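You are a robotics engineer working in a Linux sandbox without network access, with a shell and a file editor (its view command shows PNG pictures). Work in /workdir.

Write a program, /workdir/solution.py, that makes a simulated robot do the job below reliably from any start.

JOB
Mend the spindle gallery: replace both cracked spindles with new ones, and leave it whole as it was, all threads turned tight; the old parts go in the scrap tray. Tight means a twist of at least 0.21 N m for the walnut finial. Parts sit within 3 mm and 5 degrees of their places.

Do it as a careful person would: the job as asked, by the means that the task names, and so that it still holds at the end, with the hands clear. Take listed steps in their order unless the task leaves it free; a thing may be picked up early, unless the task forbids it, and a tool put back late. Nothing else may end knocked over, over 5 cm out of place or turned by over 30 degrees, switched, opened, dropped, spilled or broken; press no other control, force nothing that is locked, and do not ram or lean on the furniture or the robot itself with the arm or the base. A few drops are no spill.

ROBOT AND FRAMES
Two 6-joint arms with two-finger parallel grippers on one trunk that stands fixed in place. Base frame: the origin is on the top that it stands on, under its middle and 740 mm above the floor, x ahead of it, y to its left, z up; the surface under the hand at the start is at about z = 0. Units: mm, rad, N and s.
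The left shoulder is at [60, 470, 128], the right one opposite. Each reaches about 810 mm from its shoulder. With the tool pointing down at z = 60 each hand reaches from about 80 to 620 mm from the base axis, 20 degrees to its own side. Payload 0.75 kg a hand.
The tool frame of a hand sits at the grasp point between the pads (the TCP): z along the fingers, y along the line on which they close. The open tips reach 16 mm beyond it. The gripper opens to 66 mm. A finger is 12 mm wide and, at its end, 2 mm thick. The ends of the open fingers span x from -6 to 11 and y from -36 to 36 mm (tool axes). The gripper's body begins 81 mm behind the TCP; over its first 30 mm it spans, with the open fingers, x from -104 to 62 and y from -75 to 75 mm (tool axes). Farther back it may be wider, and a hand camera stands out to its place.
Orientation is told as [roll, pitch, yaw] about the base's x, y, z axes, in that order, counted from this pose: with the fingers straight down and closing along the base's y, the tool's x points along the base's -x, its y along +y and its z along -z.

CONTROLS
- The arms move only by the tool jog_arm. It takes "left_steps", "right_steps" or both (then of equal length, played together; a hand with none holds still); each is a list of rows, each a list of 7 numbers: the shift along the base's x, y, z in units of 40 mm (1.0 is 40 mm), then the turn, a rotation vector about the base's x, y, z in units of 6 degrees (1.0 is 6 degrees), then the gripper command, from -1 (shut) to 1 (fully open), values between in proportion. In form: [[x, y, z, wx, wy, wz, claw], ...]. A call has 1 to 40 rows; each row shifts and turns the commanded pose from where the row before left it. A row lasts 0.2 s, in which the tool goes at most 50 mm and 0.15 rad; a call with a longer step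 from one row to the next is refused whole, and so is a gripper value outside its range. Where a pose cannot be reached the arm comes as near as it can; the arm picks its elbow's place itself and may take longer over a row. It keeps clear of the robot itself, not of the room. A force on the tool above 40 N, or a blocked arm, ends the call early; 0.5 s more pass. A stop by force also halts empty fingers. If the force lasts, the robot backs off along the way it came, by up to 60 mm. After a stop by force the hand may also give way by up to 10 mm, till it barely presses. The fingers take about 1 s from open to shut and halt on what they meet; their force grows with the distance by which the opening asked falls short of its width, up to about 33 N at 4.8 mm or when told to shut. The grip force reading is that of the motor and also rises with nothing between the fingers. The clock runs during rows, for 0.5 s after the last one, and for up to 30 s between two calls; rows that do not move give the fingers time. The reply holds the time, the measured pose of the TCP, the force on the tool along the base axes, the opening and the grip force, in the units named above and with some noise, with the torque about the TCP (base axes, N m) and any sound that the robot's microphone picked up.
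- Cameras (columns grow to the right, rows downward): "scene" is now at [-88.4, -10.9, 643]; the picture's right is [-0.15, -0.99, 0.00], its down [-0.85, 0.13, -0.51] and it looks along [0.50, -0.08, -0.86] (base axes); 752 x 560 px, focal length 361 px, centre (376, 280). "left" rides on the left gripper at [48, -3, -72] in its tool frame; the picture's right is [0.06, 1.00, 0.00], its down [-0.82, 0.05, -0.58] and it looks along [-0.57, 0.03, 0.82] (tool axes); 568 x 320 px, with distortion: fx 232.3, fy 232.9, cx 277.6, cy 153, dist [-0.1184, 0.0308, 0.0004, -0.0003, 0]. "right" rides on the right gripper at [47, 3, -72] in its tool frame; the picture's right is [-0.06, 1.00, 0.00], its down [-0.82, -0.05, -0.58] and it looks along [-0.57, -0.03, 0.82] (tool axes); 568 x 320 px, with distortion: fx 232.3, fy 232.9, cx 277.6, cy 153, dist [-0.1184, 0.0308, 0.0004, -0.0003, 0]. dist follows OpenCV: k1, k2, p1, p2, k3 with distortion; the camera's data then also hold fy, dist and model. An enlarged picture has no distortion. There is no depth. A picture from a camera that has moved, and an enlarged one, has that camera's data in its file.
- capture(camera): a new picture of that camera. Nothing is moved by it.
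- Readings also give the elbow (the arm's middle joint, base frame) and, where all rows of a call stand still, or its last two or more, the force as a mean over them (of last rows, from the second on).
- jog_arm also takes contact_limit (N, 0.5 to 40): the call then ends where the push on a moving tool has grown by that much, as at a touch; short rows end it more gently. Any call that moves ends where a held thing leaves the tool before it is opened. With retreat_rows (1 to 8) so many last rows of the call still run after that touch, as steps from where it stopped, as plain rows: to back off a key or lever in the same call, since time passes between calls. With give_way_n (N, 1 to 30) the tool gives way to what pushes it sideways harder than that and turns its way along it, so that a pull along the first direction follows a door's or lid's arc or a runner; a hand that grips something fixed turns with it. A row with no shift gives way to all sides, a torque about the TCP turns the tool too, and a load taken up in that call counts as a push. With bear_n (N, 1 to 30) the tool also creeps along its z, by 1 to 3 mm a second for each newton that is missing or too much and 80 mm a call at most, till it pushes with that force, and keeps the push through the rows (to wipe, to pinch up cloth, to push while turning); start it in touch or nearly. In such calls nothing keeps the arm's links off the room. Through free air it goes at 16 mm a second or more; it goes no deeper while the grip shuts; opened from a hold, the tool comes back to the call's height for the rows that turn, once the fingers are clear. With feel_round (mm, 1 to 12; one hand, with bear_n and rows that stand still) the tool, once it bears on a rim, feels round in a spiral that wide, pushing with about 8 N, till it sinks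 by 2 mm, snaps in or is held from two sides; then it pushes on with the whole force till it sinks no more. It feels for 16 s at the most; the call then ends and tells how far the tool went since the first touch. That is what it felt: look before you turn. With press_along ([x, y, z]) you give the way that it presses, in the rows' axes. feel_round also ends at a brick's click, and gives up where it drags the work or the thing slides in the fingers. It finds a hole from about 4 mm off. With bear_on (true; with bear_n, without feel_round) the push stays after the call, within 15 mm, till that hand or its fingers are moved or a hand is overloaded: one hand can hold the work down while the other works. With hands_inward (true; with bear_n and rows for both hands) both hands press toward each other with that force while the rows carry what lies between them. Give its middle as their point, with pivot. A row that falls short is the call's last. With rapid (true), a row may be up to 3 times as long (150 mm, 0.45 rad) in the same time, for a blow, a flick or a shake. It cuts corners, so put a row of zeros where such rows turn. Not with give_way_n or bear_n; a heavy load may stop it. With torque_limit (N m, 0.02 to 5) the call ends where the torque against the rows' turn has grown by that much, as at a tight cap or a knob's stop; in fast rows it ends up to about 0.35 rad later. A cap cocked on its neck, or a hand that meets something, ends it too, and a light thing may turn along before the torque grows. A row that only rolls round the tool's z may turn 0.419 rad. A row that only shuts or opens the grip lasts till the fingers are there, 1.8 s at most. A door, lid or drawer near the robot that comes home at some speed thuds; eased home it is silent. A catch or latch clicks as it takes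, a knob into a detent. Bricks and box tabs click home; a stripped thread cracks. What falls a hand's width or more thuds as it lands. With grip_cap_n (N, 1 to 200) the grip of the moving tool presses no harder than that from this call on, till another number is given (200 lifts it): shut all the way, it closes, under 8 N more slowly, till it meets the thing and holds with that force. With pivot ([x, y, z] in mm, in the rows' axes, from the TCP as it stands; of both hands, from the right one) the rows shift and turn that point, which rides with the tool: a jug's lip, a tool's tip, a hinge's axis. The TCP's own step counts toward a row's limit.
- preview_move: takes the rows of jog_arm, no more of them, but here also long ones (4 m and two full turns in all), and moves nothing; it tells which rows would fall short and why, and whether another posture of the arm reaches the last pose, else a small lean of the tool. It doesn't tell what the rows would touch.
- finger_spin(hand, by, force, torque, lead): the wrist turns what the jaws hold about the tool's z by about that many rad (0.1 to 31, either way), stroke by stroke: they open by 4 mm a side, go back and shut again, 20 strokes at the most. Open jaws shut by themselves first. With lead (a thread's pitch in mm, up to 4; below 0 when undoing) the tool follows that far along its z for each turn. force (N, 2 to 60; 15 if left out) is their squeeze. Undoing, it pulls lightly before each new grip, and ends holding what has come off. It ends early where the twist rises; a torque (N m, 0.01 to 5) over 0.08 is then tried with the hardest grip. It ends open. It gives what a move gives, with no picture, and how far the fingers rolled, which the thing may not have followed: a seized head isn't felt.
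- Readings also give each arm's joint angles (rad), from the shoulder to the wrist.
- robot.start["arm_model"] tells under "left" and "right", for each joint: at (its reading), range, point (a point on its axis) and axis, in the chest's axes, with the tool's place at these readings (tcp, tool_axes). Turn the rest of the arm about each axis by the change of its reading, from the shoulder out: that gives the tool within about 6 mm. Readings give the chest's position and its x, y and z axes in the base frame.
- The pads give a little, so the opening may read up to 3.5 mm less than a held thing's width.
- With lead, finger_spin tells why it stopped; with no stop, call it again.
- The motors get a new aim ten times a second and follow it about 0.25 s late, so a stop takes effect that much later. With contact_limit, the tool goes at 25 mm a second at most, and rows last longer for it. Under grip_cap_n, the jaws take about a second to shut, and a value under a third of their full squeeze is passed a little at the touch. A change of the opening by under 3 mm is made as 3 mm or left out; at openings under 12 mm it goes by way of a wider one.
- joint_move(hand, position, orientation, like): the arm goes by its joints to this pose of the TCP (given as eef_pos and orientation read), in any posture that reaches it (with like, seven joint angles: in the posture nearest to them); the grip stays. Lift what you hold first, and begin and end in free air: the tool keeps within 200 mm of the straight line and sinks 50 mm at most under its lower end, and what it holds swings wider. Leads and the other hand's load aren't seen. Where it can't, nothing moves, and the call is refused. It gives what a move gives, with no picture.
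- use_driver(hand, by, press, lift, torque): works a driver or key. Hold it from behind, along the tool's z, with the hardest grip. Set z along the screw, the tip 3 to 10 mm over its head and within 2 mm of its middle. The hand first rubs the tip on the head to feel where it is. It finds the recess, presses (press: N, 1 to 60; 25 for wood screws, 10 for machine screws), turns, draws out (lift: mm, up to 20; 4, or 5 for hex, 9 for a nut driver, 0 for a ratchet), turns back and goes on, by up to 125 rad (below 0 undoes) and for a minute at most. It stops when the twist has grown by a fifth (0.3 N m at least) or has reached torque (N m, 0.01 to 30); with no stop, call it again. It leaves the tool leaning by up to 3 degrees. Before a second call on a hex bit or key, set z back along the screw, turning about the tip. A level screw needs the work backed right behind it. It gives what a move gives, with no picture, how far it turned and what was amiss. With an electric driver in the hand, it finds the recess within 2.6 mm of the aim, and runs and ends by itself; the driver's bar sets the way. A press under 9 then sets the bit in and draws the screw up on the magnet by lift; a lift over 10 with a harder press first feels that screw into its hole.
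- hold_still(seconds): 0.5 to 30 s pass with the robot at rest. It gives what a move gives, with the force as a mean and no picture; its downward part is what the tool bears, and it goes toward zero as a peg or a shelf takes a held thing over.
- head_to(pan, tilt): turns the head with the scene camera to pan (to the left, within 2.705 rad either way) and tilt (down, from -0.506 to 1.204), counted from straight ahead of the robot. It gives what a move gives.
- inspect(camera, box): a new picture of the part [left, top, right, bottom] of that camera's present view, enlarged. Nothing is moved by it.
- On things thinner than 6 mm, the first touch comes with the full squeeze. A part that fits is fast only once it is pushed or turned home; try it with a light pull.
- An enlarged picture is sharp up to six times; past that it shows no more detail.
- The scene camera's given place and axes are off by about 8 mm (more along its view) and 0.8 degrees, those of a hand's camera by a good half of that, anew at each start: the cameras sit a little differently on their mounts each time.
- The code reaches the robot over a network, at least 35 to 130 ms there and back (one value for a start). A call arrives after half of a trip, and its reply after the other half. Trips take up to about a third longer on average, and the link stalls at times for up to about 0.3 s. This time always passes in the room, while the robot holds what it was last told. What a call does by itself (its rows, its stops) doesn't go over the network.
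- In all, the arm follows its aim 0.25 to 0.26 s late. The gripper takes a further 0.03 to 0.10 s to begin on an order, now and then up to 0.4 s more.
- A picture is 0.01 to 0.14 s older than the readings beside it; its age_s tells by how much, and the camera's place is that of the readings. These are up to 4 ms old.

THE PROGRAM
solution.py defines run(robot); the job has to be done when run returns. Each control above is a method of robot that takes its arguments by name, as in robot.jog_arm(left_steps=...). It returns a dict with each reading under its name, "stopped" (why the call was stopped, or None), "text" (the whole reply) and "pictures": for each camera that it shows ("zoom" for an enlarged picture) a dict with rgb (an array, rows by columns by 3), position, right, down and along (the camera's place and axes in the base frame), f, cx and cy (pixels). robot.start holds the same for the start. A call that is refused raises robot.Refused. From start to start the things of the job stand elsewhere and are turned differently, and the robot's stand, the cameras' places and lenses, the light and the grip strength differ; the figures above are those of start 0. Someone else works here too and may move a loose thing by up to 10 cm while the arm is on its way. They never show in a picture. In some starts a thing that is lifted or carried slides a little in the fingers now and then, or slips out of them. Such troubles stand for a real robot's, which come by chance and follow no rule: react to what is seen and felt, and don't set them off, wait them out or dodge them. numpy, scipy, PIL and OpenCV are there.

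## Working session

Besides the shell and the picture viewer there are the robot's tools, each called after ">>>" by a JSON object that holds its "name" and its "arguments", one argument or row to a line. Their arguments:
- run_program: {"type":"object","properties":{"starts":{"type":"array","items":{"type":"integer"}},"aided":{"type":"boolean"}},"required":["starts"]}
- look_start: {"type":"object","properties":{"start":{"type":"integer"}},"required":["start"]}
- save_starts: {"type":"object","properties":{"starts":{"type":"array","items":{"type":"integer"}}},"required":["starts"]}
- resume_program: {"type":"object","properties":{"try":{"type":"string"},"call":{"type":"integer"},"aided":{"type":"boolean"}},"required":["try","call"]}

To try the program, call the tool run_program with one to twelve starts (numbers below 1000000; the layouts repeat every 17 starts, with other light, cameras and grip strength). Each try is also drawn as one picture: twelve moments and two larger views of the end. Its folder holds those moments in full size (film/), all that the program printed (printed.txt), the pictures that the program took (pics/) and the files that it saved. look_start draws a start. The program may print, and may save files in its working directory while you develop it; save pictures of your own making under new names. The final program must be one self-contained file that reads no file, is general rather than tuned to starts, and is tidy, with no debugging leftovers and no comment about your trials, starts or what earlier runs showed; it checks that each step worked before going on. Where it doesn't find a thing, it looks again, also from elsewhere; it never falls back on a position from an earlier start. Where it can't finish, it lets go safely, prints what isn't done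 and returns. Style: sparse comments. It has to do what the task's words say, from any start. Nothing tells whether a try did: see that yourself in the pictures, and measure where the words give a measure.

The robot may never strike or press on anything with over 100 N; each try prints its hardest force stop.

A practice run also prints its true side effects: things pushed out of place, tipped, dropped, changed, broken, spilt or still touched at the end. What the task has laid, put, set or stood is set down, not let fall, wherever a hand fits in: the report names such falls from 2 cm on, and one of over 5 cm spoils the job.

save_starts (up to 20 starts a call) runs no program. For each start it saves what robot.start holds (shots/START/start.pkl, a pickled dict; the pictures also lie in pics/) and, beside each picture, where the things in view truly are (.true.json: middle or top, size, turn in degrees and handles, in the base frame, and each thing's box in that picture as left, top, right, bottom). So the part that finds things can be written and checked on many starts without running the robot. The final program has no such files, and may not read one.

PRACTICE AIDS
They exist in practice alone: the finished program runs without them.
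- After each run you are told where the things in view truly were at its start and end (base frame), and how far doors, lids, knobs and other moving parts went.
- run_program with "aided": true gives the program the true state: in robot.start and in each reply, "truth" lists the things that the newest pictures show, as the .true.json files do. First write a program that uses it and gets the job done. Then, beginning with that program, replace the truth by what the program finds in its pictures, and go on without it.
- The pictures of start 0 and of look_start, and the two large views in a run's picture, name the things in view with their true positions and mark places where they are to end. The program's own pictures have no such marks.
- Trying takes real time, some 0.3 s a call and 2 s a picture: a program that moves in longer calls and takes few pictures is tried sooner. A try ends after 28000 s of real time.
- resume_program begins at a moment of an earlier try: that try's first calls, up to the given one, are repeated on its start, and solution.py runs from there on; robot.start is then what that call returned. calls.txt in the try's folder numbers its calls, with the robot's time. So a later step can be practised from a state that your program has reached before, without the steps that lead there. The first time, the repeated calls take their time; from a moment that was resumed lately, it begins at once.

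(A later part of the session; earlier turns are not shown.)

View /tmp/a.png

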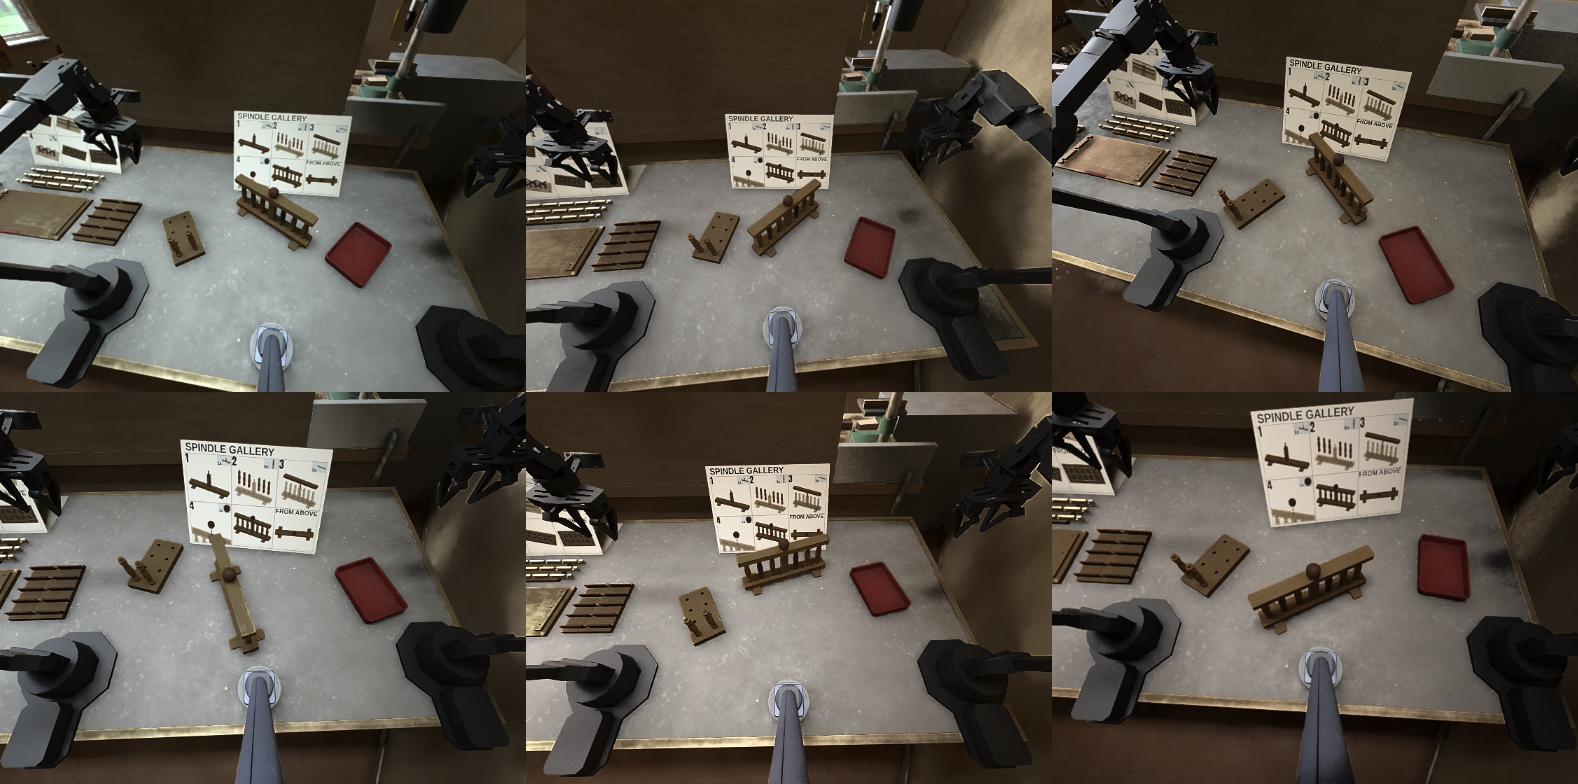

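```bash
cd /workdir && wc -l src/*.py dev/*.py && cat src/a_geom.py src/a2_parts.py
```

```text
    53 src/a2_parts.py
   221 src/a_geom.py
   349 src/b_vision.py
   272 src/c_arm.py
   176 src/d_find.py
   171 src/e_hand.py
   338 src/f_job.py
     4 dev/all.py
    19 dev/an1.py
     5 dev/an10.py
    25 dev/an11.py
    14 dev/an12.py
    20 dev/an13.py
    16 dev/an14.py
    19 dev/an15.py
    18 dev/an2.py
    27 dev/an3.py
    24 dev/an4.py
    46 dev/an5.py
    11 dev/an6.py
    35 dev/an7.py
    16 dev/an8.py
    34 dev/an9.py
    74 dev/hooks.py
    45 dev/kin.py
    12 dev/lay.py
    24 dev/lib.py
     4 dev/mk.py
     6 dev/off.py
    30 dev/stages.py
    16 dev/survey.py
    14 dev/t1.py
    32 dev/x1.py
    19 dev/x2.py
    26 dev/x3.py
    29 dev/x4.py
    17 dev/x5.py
    30 dev/x6.py
    33 dev/x7.py
     5 dev/x8.py
    19 dev/x9.py
  2348 total
"""Mend the spindle gallery: swap both cracked spindles, refit the handrail, tighten the finial."""
import functools

import cv2
import numpy as np
from scipy.spatial.distance import cdist
from scipy.spatial.transform import Rotation

DEG = np.pi / 180
UP = np.array([0.0, 0.0, 1.0])


class Trouble(Exception):
    """A step could not be done."""


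# ---------------------------------------------------------------- poses

def turn(v):
    return cv2.Rodrigues(np.asarray(v, float))[0]


def rotvec(R):
    return Rotation.from_matrix(R).as_rotvec()


def pose(p=(0, 0, 0), R=None, yaw=0.0):
    T = np.eye(4)
    T[:3, :3] = turn(UP * yaw) if R is None else R
    T[:3, 3] = p
    return T


def inv(T):
    return pose(-T[:3, :3].T @ T[:3, 3], T[:3, :3].T)


def apply(T, p):
    return np.asarray(p, float) @ T[:3, :3].T + T[:3, 3]


def shifted(T, d):
    return pose(T[:3, 3] + d, T[:3, :3])


def yaw_of(T):
    return np.arctan2(T[1, 0], T[0, 0])


def tilt_of(T):
    return np.arccos(min(1.0, abs(T[2, 2])))


def wrap(a, period=2 * np.pi):
    return (a + period / 2) % period - period / 2


def unit(v):
    return v / (np.linalg.norm(v, axis=-1, keepdims=True) + 1e-12)


def heading(a):
    return np.array([np.cos(a), np.sin(a), 0.0])


def ramp(x, low, high):
    return np.clip((x - low) / (high - low), 0, 1)


def grid(*axes):
    return np.stack(np.meshgrid(*axes, indexing="ij"), -1).reshape(-1, len(axes))


def tool_yaw(T):
    return np.arctan2(-T[0, 1], T[1, 1])


def tool_pose(p, yaw, lean=0.0):
    """Fingers down; a positive lean swings the tips away from the camera's side."""
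    return pose(p, turn(UP * yaw) @ turn([0, -lean, 0]) @ np.diag([-1.0, 1, -1]))


# ---------------------------------------------------------------- shapes

class Box:
    def __init__(self, centre, size, foot_edges=True):
        self.c, self.h, self.foot_edges = np.array(centre, float), np.array(size, float) / 2, foot_edges

    def edges(self, eye, step):
        """Points, tangents and outward directions of the edges that face the eye."""
        out = []
        e = eye - self.c
        for k, i, j in ((0, 1, 2), (1, 0, 2), (2, 0, 1)):
            n = max(2, int(2 * self.h[k] / step))
            for si in (-1, 1):
                for sj in (-1, 1):
                    front = si * e[i] > self.h[i], sj * e[j] > self.h[j]
                    if not any(front) or (j == 2 and sj < 0 and not self.foot_edges):
                        continue
                    P, D, N = np.zeros((3, n, 3))
                    P[:, k] = ((np.arange(n) + 0.5) / n * 2 - 1) * (self.h[k] - 1)
                    P[:, i], P[:, j], D[:, k] = si * self.h[i], sj * self.h[j], 1
                    if not all(front):
                        N[:, i], N[:, j] = si, sj
                    out.append((P + self.c, D, N))
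        return out

    def hides(self, P, eye):
        d = eye - P
        d = np.where(np.abs(d) < 1e-9, 1e-9, d)
        a, b = (self.c - self.h + 0.1 - P) / d, (self.c + self.h - 0.1 - P) / d
        return np.maximum(np.minimum(a, b).max(1), 0) < np.minimum(np.maximum(a, b).min(1), 1)

    def distance(self, P):
        d = np.abs(P - self.c) - self.h
        return np.linalg.norm(np.maximum(d, 0), axis=-1) + np.minimum(d.max(-1), 0)


class Turned:
    """A solid of revolution about z; the profile is (radius, height), rising."""

    def __init__(self, profile, at=(0, 0, 0)):
        self.rz, self.c = np.array(profile, float), np.array(at, float)

    def edges(self, eye, step):
        e = eye - self.c
        rho, phi = np.hypot(e[0], e[1]), np.arctan2(e[1], e[0])
        rz = np.vstack([[0, self.rz[0, 1]], self.rz, [0, self.rz[-1, 1]]])
        seg = np.diff(rz, axis=0)
        nrm = unit(np.c_[seg[:, 1], -seg[:, 0]])
        out = []
        for k in range(1, len(seg)):
            r, z = rz[k]
            a, b = nrm[k - 1], nrm[k]
            th = np.linspace(0, 2 * np.pi, max(12, int(2 * np.pi * r / step * 1.5)), endpoint=False)
            fa, fb = (m[0] * (rho * np.cos(th - phi) - r) + m[1] * (e[2] - z) > 0 for m in (a, b))
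            convex = a[0] * b[1] - a[1] * b[0] > 0
            rim = (fa != fb) & convex
            keep = rim | (fa & fb & convex & (a @ b < 0.5))
            c, s, m = np.cos(th[keep]), np.sin(th[keep]), unit(a + b)
            out.append((np.c_[r * c, r * s, z + 0 * c] + self.c, np.c_[-s, c, 0 * c],
                        np.c_[m[0] * c, m[0] * s, m[1] + 0 * c] * rim[keep, None]))
            if k < len(seg) - 1 and b[0] * rho > 1e-6:
                cos = (b[0] * r - b[1] * (e[2] - z)) / (b[0] * rho)
                n = int(np.hypot(*seg[k]) / step * 1.5 + 0.5)
                if abs(cos) < 1 and n:
                    q = rz[k] + np.outer((np.arange(n) + 0.5) / n, seg[k])
                    for t in (phi + np.arccos(cos), phi - np.arccos(cos)):
                        M = np.array([heading(t), UP])
                        out.append((q @ M + self.c, np.tile(unit(seg[k]) @ M, (n, 1)), np.tile(b @ M, (n, 1))))
        return out

    def hides(self, P, eye):
        p, d = P - self.c, eye - P
        (z0, z1), big = self.rz[[0, -1], 1], self.rz[:, 0].max()
        a, b = (d[:, :2] ** 2).sum(1) + 1e-9, (p[:, :2] * d[:, :2]).sum(1)
        disc = b * b - a * ((p[:, :2] ** 2).sum(1) - big ** 2)
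        root = np.sqrt(np.maximum(disc, 0))
        dz = np.where(np.abs(d[:, 2]) < 1e-9, 1e-9, d[:, 2])
        ta, tb = (z0 + 0.1 - p[:, 2]) / dz, (z1 - 0.1 - p[:, 2]) / dz
        lo = np.maximum.reduce([(-b - root) / a, np.minimum(ta, tb), 0 * a])
        hi = np.minimum.reduce([(-b + root) / a, np.maximum(ta, tb), 0 * a + 1])
        hit = (disc > 0) & (lo < hi)
        t = lo[hit, None] + (hi - lo)[hit, None] * np.linspace(0, 1, 40)
        q = p[hit, None] + t[..., None] * d[hit, None]
        hit[hit] = (np.hypot(q[..., 0], q[..., 1]) < np.interp(q[..., 2], self.rz[:, 1], self.rz[:, 0]) - 0.2).any(1)
        return hit

    def distance(self, P):
        p = P - self.c
        z = np.clip(p[..., 2:] + [-25, -12, -5, 0, 5, 12, 25], self.rz[0, 1], self.rz[-1, 1])
        out = np.hypot(p[..., :1], p[..., 1:2]) - np.interp(z, self.rz[:, 1], self.rz[:, 0])
        return np.hypot(np.maximum(out, 0), p[..., 2:] - z).min(-1)


class Mark:
    """Edges without a body."""

    def hides(self, P, eye):
        return np.zeros(len(P), bool)

    def distance(self, P):
        return np.full(P.shape[:-1], np.inf)


class Bulk(Box):
    """A body to keep clear of, without edges."""

    hides = Mark.hides

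    def edges(self, eye, step):
        return []


class Hole(Mark):
    """The mouth of a hole in a face that looks up."""

    def __init__(self, radius, at):
        self.r, self.c = radius, np.array(at, float)

    def edges(self, eye, step):
        if eye[2] <= self.c[2]:
            return []
        th = np.linspace(0, 2 * np.pi, max(12, int(9 * self.r / step)), endpoint=False)
        c, s = np.cos(th), np.sin(th)
        return [(np.c_[c, s, 0 * c] * self.r + self.c, np.c_[-s, c, 0 * c], np.zeros((len(c), 3)))]


class Wire(Mark):
    """A line of corners that is always in sight."""

    def __init__(self, corners):
        self.corners = np.array(corners, float)
        self.c = self.corners.mean(0)

    def edges(self, eye, step):
        out = []
        for a, b in zip(self.corners, self.corners[1:]):
            n = max(1, int(2 * np.linalg.norm(b - a) / step))
            out.append((a + np.outer((np.arange(n) + 0.5) / n, b - a), np.tile(unit(b - a), (n, 1)), np.zeros((n, 3))))
        return out


# ---------------------------------------------------------------- the parts (mm)

SLOTS = (-126.0, -84.0, -42.0, 42.0, 84.0, 126.0)
BASE_TOP, RAIL_SEAT, RAIL_TOP, STUD_TOP, HOLDER_TOP = 30.0, 126.0, 144.0, 154.0, 22.0
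TENON, SPINDLE_LENGTH = 10.0, 116.0
HOLDER_SLOTS = [(x, y) for x in (-69.0, -23.0, 23.0, 69.0) for y in (-25.0, 25.0)]

BASE = [Box((0, 0, 19), (300, 44, 22), False), Box((-112, 0, 4), (28, 96, 8), False),
        Box((112, 0, 4), (28, 96, 8), False), Box((0, 0, 78), (21, 21, 96), False),
        Turned([(4, RAIL_SEAT), (4, STUD_TOP - 2), (3, STUD_TOP)])] + [Hole(5.5, (x, 0, BASE_TOP)) for x in SLOTS]
RAIL = [Box((0, 0, 9), (300, 32, 18)), Hole(4.5, (0, 0, 18))]
HALF_SPINDLE = [(3.6, 0), (5, 1.6), (5, 10), (9, 10.01), (9, 19), (6.5, 22.5), (8.2, 26), (6.6, 30.5), (9.5, 48)]
SPINDLE = [Turned(HALF_SPINDLE + [(r, SPINDLE_LENGTH - z) for r, z in HALF_SPINDLE[::-1]])]
FINIAL = [Turned([(12, 0), (12, 3.5), (16.5, 8.5), (16.5, 22.5), (12.3, 30), (5, 33.5)])]
HOLDER = [Box((0, 0, 11), (184, 96, 22), False)] + [Hole(5.5, (x, y, HOLDER_TOP)) for x, y in HOLDER_SLOTS]
TRAY = [Wire([(x, -85, 30), (x, 85, 30)]) for x in (-65, 65)] + [Wire([(-55, y, 30), (55, y, 30)]) for y in (-95, 95)]
TRAY += [Bulk((x, 0, 15), (5, 190, 30)) for x in (-62.5, 62.5)] + [Bulk((0, y, 15), (130, 5, 30)) for y in (-92.5, 92.5)]
LEAFLET_FACE = [(-210, -91, 0), (210, -91, 0), (210, 57, 265), (-210, 57, 265)]
LEAFLET = [Wire(LEAFLET_FACE + LEAFLET_FACE[:1])]
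LEAFLET += [Bulk((0, 2.5 + 7.4 * k, 13.25 * (k + 1)), (420, 187 - 14.8 * k, 26.5 * (k + 1))) for k in range(10)]
STAND = [Turned([(58, 0), (58, 50), (36, 80), (36, 660)])]
STAND += [Turned([(135, 0), (135, 15), (90, 16), (90, 170)], (60, y, 0)) for y in (-470, 470)]


def rectangle(length, width, z):
    return [(-length / 2, -width / 2, z), (length / 2, -width / 2, z), (length / 2, width / 2, z), (-length / 2, width / 2, z)]


def finger_corners(width, side, length=25.0):
    """Outline of a fingertip as its own hand's camera sees it, in the tool frame."""
    y = width / 2 - 0.05
    return np.array([(8.05 + 0.2 * length, y + 1.55 + 0.457 * length, 16 - length), (8.05, y + 1.55, 16), (8.05, y, 16),
                     (-2.05, y, 16), (-2.05 - 0.358 * length, y + 0.1 * length, 16 - length)]) * [1, side, 1]


def frustum(near, far, count):
    """Points that fill the space between two rectangles, each given as x0, x1, y0, y1, z."""
    a, b, c = grid(*(np.linspace(0, 1, n) for n in count)).T
    x0, x1, y0, y1, z = (np.outer(1 - c, near) + np.outer(c, far)).T
    return np.c_[x0 + a * (x1 - x0), y0 + b * (y1 - y0), z]


@functools.lru_cache(None)
def hand_parts(width):
    """Point clouds in the tool frame: two fingertips, their roots, the body, the camera and the wrist."""
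    y = width / 2
    tip, knuckle, root = (-6, 9, y, y + 2, 16), (-16, 16, y, y + 20, -22), (-34, 28, y, y + 42, -81)
    parts = [frustum(a, b, (4, 2, 6)) * [1, s, 1] for a, b in ((tip, knuckle), (knuckle, root)) for s in (1, -1)]
    return parts + [frustum((-104, 62, -75, 75, -81), (-104, 62, -75, 75, -130), (9, 8, 2)),
                    frustum((35, 70, -24, 24, -58), (35, 85, -24, 24, -110), (3, 3, 2)),
                    frustum((-45, 45, -45, 45, -130), (-45, 45, -45, 45, -240), (3, 3, 4))]
```

```bash
cd /workdir && cat src/b_vision.py
```

```text
# ---------------------------------------------------------------- pictures

class Node:
    """A frame that may ride on another one and may carry shapes."""

    def __init__(self, name, T=None, shapes=(), parent=None):
        self.name, self.shapes, self.parent = name, list(shapes), parent
        self.T = np.eye(4) if T is None else T

    @property
    def world(self):
        return self.T if self.parent is None else self.parent.world @ self.T

    @property
    def at(self):
        return self.world[:3, 3].copy()

    def chain(self):
        return [self] + (self.parent.chain() if self.parent else [])

    def attach(self, parent, world=None):
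        world = self.world if world is None else world
        self.parent, self.T = parent, world if parent is None else inv(parent.world) @ world

    def basis(self):
        """The small motion, in base axes, that each of the node's six parameters makes."""
        return np.eye(6) if self.parent is None else np.kron(np.eye(2), self.parent.world[:3, :3])

    def nudge(self, d):
        self.T = pose(self.T[:3, 3] + d[:3], turn(d[3:]) @ self.T[:3, :3])

    def distance(self, P):
        local = apply(inv(self.world), P)
        return np.min([shape.distance(local) for shape in self.shapes], axis=0)


def spread(shift, tilt=0.0, yaw=0.0, height=None):
    """Covariance of a node's pose: mm and degrees."""
    s = np.array([shift, shift, shift if height is None else height, tilt * DEG, tilt * DEG, yaw * DEG])
    return np.diag(s ** 2)


def flat(shift, yaw=0.0):
    return spread(shift, 0, yaw, 0)


class Belief:
    """The joint covariance of all nodes whose pose is uncertain."""

    def __init__(self):
        self.nodes, self.cov = [], np.zeros((0, 0))

    def block(self, node):
        i = 6 * self.nodes.index(node)
        return slice(i, i + 6)

    def loosen(self, node, cov):
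        if node not in self.nodes:
            self.nodes, self.cov = self.nodes + [node], np.pad(self.cov, (0, 6))
        self.cov[self.block(node), self.block(node)] += cov

    def fix(self, node):
        if node in self.nodes:
            self.cov = np.delete(np.delete(self.cov, self.block(node), 0), self.block(node), 1)
            self.nodes = [n for n in self.nodes if n is not node]

    def reset(self, node, cov):
        self.fix(node)
        self.loosen(node, cov)

    def save(self):
        return self.nodes, self.cov.copy(), [dict(vars(n)) for n in self.nodes]

    def restore(self, saved):
        self.nodes, self.cov = saved[0], saved[1].copy()
        for node, state in zip(self.nodes, saved[2]):
            vars(node).update(state)
            node.nudge(np.zeros(6))


def camera_pose(pic):
    axes = np.array([pic["right"], pic["down"], pic["along"]]).T
    return pose(pic["position"], Rotation.from_matrix(axes).as_matrix())


class View:
    """A picture, with the node of the camera that took it."""

    def __init__(self, pic, camera):
        self.camera, self.rgb = camera, np.asarray(pic["rgb"])
        self.f = np.array([pic["f"], pic.get("fy", pic["f"])])
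        self.c = np.array([pic["cx"], pic["cy"]]) - 0.5
        self.dist = np.array(pic.get("dist", np.zeros(5)), float)
        self.size = np.array(self.rgb.shape[1::-1])
        self.smooth = cv2.GaussianBlur(self.rgb.astype(np.float32), (0, 0), 0.7)
        r, g, b = cv2.split(self.smooth)
        self.grey = (r + g + b) / 3
        self.planes = np.dstack([self.grey, 1.2 * (r - b), 1.5 * (r - g)])
        self.blind = np.zeros(self.grey.shape, bool)
        self._relief = {}

    def pixel(self, Q):
        """Pixels of points given in the camera's axes."""
        xy = Q[..., :2] / np.maximum(Q[..., 2:], 1.0)
        if self.dist.any():
            k1, k2, p1, p2, k3 = self.dist
            x, y = xy[..., 0], xy[..., 1]
            r2 = np.minimum(x * x + y * y, 4.0)
            k = 1 + r2 * (k1 + r2 * (k2 + r2 * k3))
            xy = np.stack([x * k + 2 * p1 * x * y + p2 * (r2 + 2 * x * x),
                           y * k + p1 * (r2 + 2 * y * y) + 2 * p2 * x * y], -1)
        return xy * self.f + self.c

    def project(self, P):
        return self.pixel(apply(inv(self.camera.world), P))

    def on_plane(self, uv, z):
        K = np.array([[self.f[0], 0, self.c[0]], [0, self.f[1], self.c[1]], [0, 0, 1]])
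        xy = cv2.undistortPoints(np.array(uv, float).reshape(-1, 1, 2), K, self.dist)[:, 0]
        C = self.camera.world
        d = np.c_[xy, np.ones(len(xy))] @ C[:3, :3].T
        return C[:3, 3] + d * ((z - C[2, 3]) / d[:, 2:])

    def sees(self, uv, margin=2):
        ok = ((uv >= margin) & (uv <= self.size - 1 - margin)).all(-1)
        u, v = np.moveaxis(np.clip(uv, 0, self.size - 1).round().astype(int), -1, 0)
        return ok & ~self.blind[v, u]

    def cover(self, polygon, margin=3):
        """Mark a polygon of pixels as hidden by the robot."""
        mask = np.zeros(self.blind.shape, np.uint8)
        cv2.fillPoly(mask, [np.clip(polygon, -2e4, 2e4).round().astype(np.int32)], 1)
        self.blind |= cv2.dilate(mask, np.ones((2 * margin + 1,) * 2, np.uint8)) > 0

    def cover_hull(self, P):
        Q = apply(inv(self.camera.world), P)
        if (Q[:, 2] > 30).sum() > 2:
            self.cover(cv2.convexHull(self.pixel(Q[Q[:, 2] > 30]).astype(np.float32))[:, 0])

    @staticmethod
    def read(img, uv):
        line = uv.reshape(-1, 2).astype(np.float32)
        maps = np.pad(line, ((0, -len(line) % 512 or 512), (0, 0))).reshape(-1, 512, 2)
        out = cv2.remap(img, maps, None, cv2.INTER_LINEAR, borderMode=cv2.BORDER_REPLICATE)
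        return out.reshape(-1, *img.shape[2:])[:len(line)].reshape(uv.shape[:-1] + img.shape[2:])

    def tint(self, name):
        """How well each pixel has a colour, 0 to 1, judged against the grey bench top."""
        uv = self.project(grid(np.arange(80, 480, 10.0), np.arange(-380, 380, 10.0), [0.0]))
        top = self.read(self.smooth, uv[self.sees(uv)]) + 4
        top = top[(np.ptp(top, axis=1) < 0.3 * top.max(1, initial=0)) & (top.min(1, initial=255) > 50)]
        r, g, b = cv2.split(np.log((self.smooth + 4) / (np.median(top, 0) if len(top) > 20 else 130)).astype(np.float32))
        red = ramp(r - 2 * g + b, 0.3, 0.5)
        wood = ramp(r - b, 0.18, 0.35) * (1 - red) * ramp(r, -1.6, -1.2)
        return {"red": red, "wood": wood, "pale": ramp(g, -0.3, 0.15) * (1 - wood) * (1 - red),
                "grey": ramp(g, -0.9, -0.6) * (1 - wood) * (1 - red)}[name]

    def relief(self, blur):
        """Edge strength, 0 to 1, for eight edge directions, spread over blur pixels."""
        if blur not in self._relief:
            scale = 1 / (cv2.GaussianBlur(self.grey, (0, 0), 2) + 25)[..., None]
            gx, gy = (cv2.Sobel(self.planes, cv2.CV_32F, *o, scale=0.125) * scale for o in ((1, 0), (0, 1)))
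            xx, xy, yy = (gx * gx).sum(2), (gx * gy).sum(2), (gy * gy).sum(2)
            size, angle = np.sqrt(xx + yy), 0.5 * np.arctan2(2 * xy, xx - yy)
            size = size ** 2 / (size ** 2 + 0.08 ** 2) * ~self.blind
            disc = cv2.getStructuringElement(cv2.MORPH_ELLIPSE, (2 * int(blur / 2) + 1,) * 2)
            self._relief[blur] = np.array([
                cv2.GaussianBlur(cv2.dilate((size * np.cos(angle - k * np.pi / 8) ** 12).astype(np.float32), disc),
                                 (0, 0), 0.6 * blur) for k in range(8)])
        return self._relief[blur]


def hidden(P, eye, things):
    out = np.zeros(len(P), bool)
    for thing in things:
        back = inv(thing.world)
        local, e = apply(back, P), apply(back, eye)
        for shape in thing.shapes:
            out |= shape.hides(local, e)
    return out


class Outline:
    """The visible edge points of some things in one view."""

    def __init__(self, view, things, blockers=(), spacing=5.0):
        self.view, self.things = view, things
        eye = view.camera.at
        parts = [(np.zeros((0, 3)),) * 3 + (np.zeros(0, int),)]
        for k, thing in enumerate(things):
            e = apply(inv(thing.world), eye)
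            for shape in thing.shapes:
                step = np.clip(spacing * np.linalg.norm(e - shape.c) / view.f[0], 1.0, 12)
                parts += [(P, D, N, np.full(len(P), k)) for P, D, N in shape.edges(e, step)]
        self.P, self.D, self.N, self.owner = (np.concatenate(a) for a in zip(*parts))
        W = self.placed(self.P)
        self.keep(view.sees(view.project(W)) & (apply(inv(view.camera.world), W)[:, 2] > 20))
        self.keep(~hidden(self.placed(self.P), eye, list(things) + [b for b in blockers if b not in things]))
        uv = view.project(self.placed(self.P))
        along = view.project(self.placed(self.P + 0.1 * self.D)) - uv
        self.normal = unit(along)[:, ::-1] * [1, -1]
        out = ((view.project(self.placed(self.P + 0.1 * self.N)) - uv) * self.normal).sum(1)
        self.normal[out < 0] *= -1

    def keep(self, mask):
        self.P, self.D, self.N, self.owner = self.P[mask], self.D[mask], self.N[mask], self.owner[mask]

    def placed(self, P):
        W = np.zeros_like(P)
        for k, thing in enumerate(self.things):
            W[self.owner == k] = apply(thing.world, P[self.owner == k])
        return W

    def jacobian(self, free):
        """Change of each point's pixel place with the six small motions of each free node."""
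        W = self.placed(self.P)
        uv = self.view.project(W)
        G = np.stack([(self.view.project(W + 0.01 * e) - uv) / 0.01 for e in np.eye(3)], -1)
        J = np.zeros((len(W), 2, 6 * len(free)))
        for i, node in enumerate(free):
            sign = np.array([node in t.chain() for t in self.things], float)[self.owner]
            sign = sign - (node in self.view.camera.chain())
            if sign.any():
                motion = np.concatenate([G, np.cross((W - node.at)[:, None], G)], 2)
                J[..., 6 * i:6 * i + 6] = motion @ node.basis() * sign[:, None, None]
        return uv, J

    def search(self, uv, reach):
        """Offset along the normal to the likeliest edge, and how clear that edge is."""
        if not len(uv):
            return np.zeros(0), np.zeros(0)
        s = np.arange(-np.ceil(2 * reach + 3), np.ceil(2 * reach + 3) + 0.1, 0.5)
        line = uv[:, None] + s[:, None] * self.normal[:, None]
        side = self.normal[:, None, ::-1] * [1, -1]
        prof = sum(View.read(self.view.planes, line + k * side) for k in (-1.5, 0, 1.5)) / 3
        level = cv2.blur(np.ascontiguousarray(prof[..., 0]), (13, 1))[:, 1:-1] + 25
        raw = np.linalg.norm(prof[:, 2:] - prof[:, :-2], axis=2)
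        g = raw / level * self.view.sees(line[:, 1:-1], 1)
        peak = (raw[:, 1:-1] > raw[:, :-2]) & (raw[:, 1:-1] >= raw[:, 2:])
        clear = g[:, 1:-1] ** 2 / (g[:, 1:-1] ** 2 + 0.06 ** 2) * peak
        k = (clear * np.exp(-0.5 * (s[2:-2] / (reach + 0.5)) ** 2)).argmax(1)
        n = np.arange(len(uv))
        a, b, c = raw[n, k], raw[n, k + 1], raw[n, k + 2]
        return s[k + 2] + 0.25 * np.clip((a - c) / np.minimum(a - 2 * b + c, -1e-6), -1, 1), clear[n, k]


class Fit:
    """Updates the belief so that the things' edges lie on the pictures' edges."""

    def __init__(self, belief, views, things, blockers=(), coarse=True):
        self.views, self.things, self.blockers, self.free = views, things, blockers, belief.nodes
        scale = np.sqrt(np.diag(belief.cov)) + 1e-9
        w, v = np.linalg.eigh(belief.cov / np.outer(scale, scale))
        self.root = scale[:, None] * (v * np.sqrt(np.maximum(w, 0)))[:, w > 1e-9]
        self.z = np.zeros(self.root.shape[1])
        if coarse:
            self.seek()
        belief.cov = self.root @ np.linalg.inv(self.refine()) @ self.root.T
        self.surprise = float(np.linalg.norm(self.z))

    def outlines(self, spacing):
        return [Outline(v, self.things, self.blockers, spacing) for v in self.views]

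    def step(self, dz):
        self.z = self.z + dz
        for node, d in zip(self.free, (self.root @ dz).reshape(-1, 6)):
            node.nudge(d)

    def seek(self):
        """Random search over those few directions of the belief that move the edges most."""
        rng = np.random.default_rng(0)
        axes = None
        for _ in range(7):
            lines = [(o,) + o.jacobian(self.free) for o in self.outlines(9.0) if len(o.P)]
            if not lines:
                return
            if axes is None:
                A = np.concatenate([J.reshape(-1, J.shape[2]) for _, _, J in lines]) @ self.root
                w, v = np.linalg.eigh(A.T @ A / len(A))
                axes = v[:, w >= min(0.1, w[-1])]
                cov = 1.2 * np.eye(axes.shape[1])
            Z = rng.multivariate_normal(np.zeros(len(cov)), cov, 700, method="eigh")
            score, count, widest = 0.0, 0, 0.0
            for o, uv, J in lines:
                moves = np.einsum("pij,sj->spi", J @ (self.root @ axes), Z, optimize=True)
                width = np.sqrt(np.quantile(((moves * o.normal).sum(2) ** 2).mean(0), 0.65))
                widest = max(widest, width)
                maps = o.view.relief(2 ** int(np.clip(np.log2(0.4 * width + 1e-6) + 0.5, 0, 4)))
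                k = np.round(np.arctan2(o.normal[:, 1], o.normal[:, 0]) * 8 / np.pi).astype(int) % 8
                q = uv + moves
                u, v = np.moveaxis(np.clip(q, 0, o.view.size - 1).round().astype(int), -1, 0)
                score, count = score + np.where(o.view.sees(q), maps[k, v, u], 0.15).sum(1), count + len(uv)
            if widest < 1.5:
                return
            best = Z[np.argsort(0.002 * ((Z + self.z @ axes) ** 2).sum(1) - score / count)[:35]]
            self.step(axes @ best[:12].mean(0))
            cov = 0.85 * np.atleast_2d(np.cov(best.T)) + 0.1 * cov

    def refine(self):
        for reach in (4.0, 2.5, 1.5, 1.0):
            lines = self.outlines(5.0)
            for _ in range(2):
                rows = []
                for o in lines:
                    uv, J = o.jacobian(self.free)
                    rows.append(((J * o.normal[..., None]).sum(1) @ self.root, *o.search(uv, reach), o.owner))
                A, r, clear, self.owner = (np.concatenate(a) for a in zip(*rows))
                dz = 0 * self.z
                for _ in range(4):
                    w = clear / (1 + ((r - A @ dz) / (0.6 * reach)) ** 2) ** 2 / 1.5 ** 2
                    H = (A.T * w) @ A + np.eye(len(dz))
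                    dz = np.linalg.solve(H, (A.T * w) @ r - self.z)
                self.step(dz)
        self.hits = (np.abs(r - A @ dz) < 1.2) & (clear > 0.25)
        return H

    def support(self, *things):
        """Number of the things' edge points that were found, and their share of those expected."""
        mine = np.isin(self.owner, [self.things.index(t) for t in things or self.things])
        return int(self.hits[mine].sum()), float(self.hits[mine].sum() / max(1, mine.sum()))


def sweep(view, patch, colour, centres, yaws, count=4):
    """The likeliest poses on the bench for a flat four-cornered patch of this colour."""
    patch, tint, maps = np.array(patch, float), view.tint(colour), view.relief(4)
    a, b = grid(np.linspace(0.1, 0.9, 5), np.linspace(0.2, 0.8, 3)).T
    inner = patch[0] + np.outer(a, patch[1] - patch[0]) + np.outer(b, patch[3] - patch[0])
    uv = view.project(centres + UP * patch[:, 2].mean())
    centres = centres[view.sees(uv) & (view.read(cv2.blur(tint, (7, 7)), uv) > 0.25)]
    found = []
    for yaw in yaws:
        T = pose(yaw=yaw)
        inside = view.read(tint, view.project(centres[:, None] + apply(T, inner))).mean(1)
        c, inside = centres[inside > 0.45], inside[inside > 0.45]
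        corners = view.project(c[:, None] + apply(T, patch))
        side = np.roll(corners, -1, 1) - corners
        q = corners[:, :, None] + side[:, :, None] * np.linspace(0.08, 0.92, 7)[:, None]
        k = np.round(np.arctan2(side[..., 0], -side[..., 1]) * 8 / np.pi).astype(int)[..., None] % 8
        u, v = np.moveaxis(np.clip(q, 0, view.size - 1).round().astype(int), -1, 0)
        edges = np.where(view.sees(q), maps[k, v, u], 0.25).mean(2)
        score = np.sqrt(inside) * (edges + 0.1).prod(1) ** 0.25
        found += [(score[i], c[i], yaw) for i in np.argsort(-score)[:12]]
    best = []
    for _, c, yaw in sorted(found, key=lambda f: -f[0]):
        if all(np.linalg.norm(c - T[:3, 3]) > 20 or abs(wrap(yaw - yaw_of(T))) > 0.3 for T in best):
            best.append(pose(c, yaw=yaw))
    return best[:count]
```

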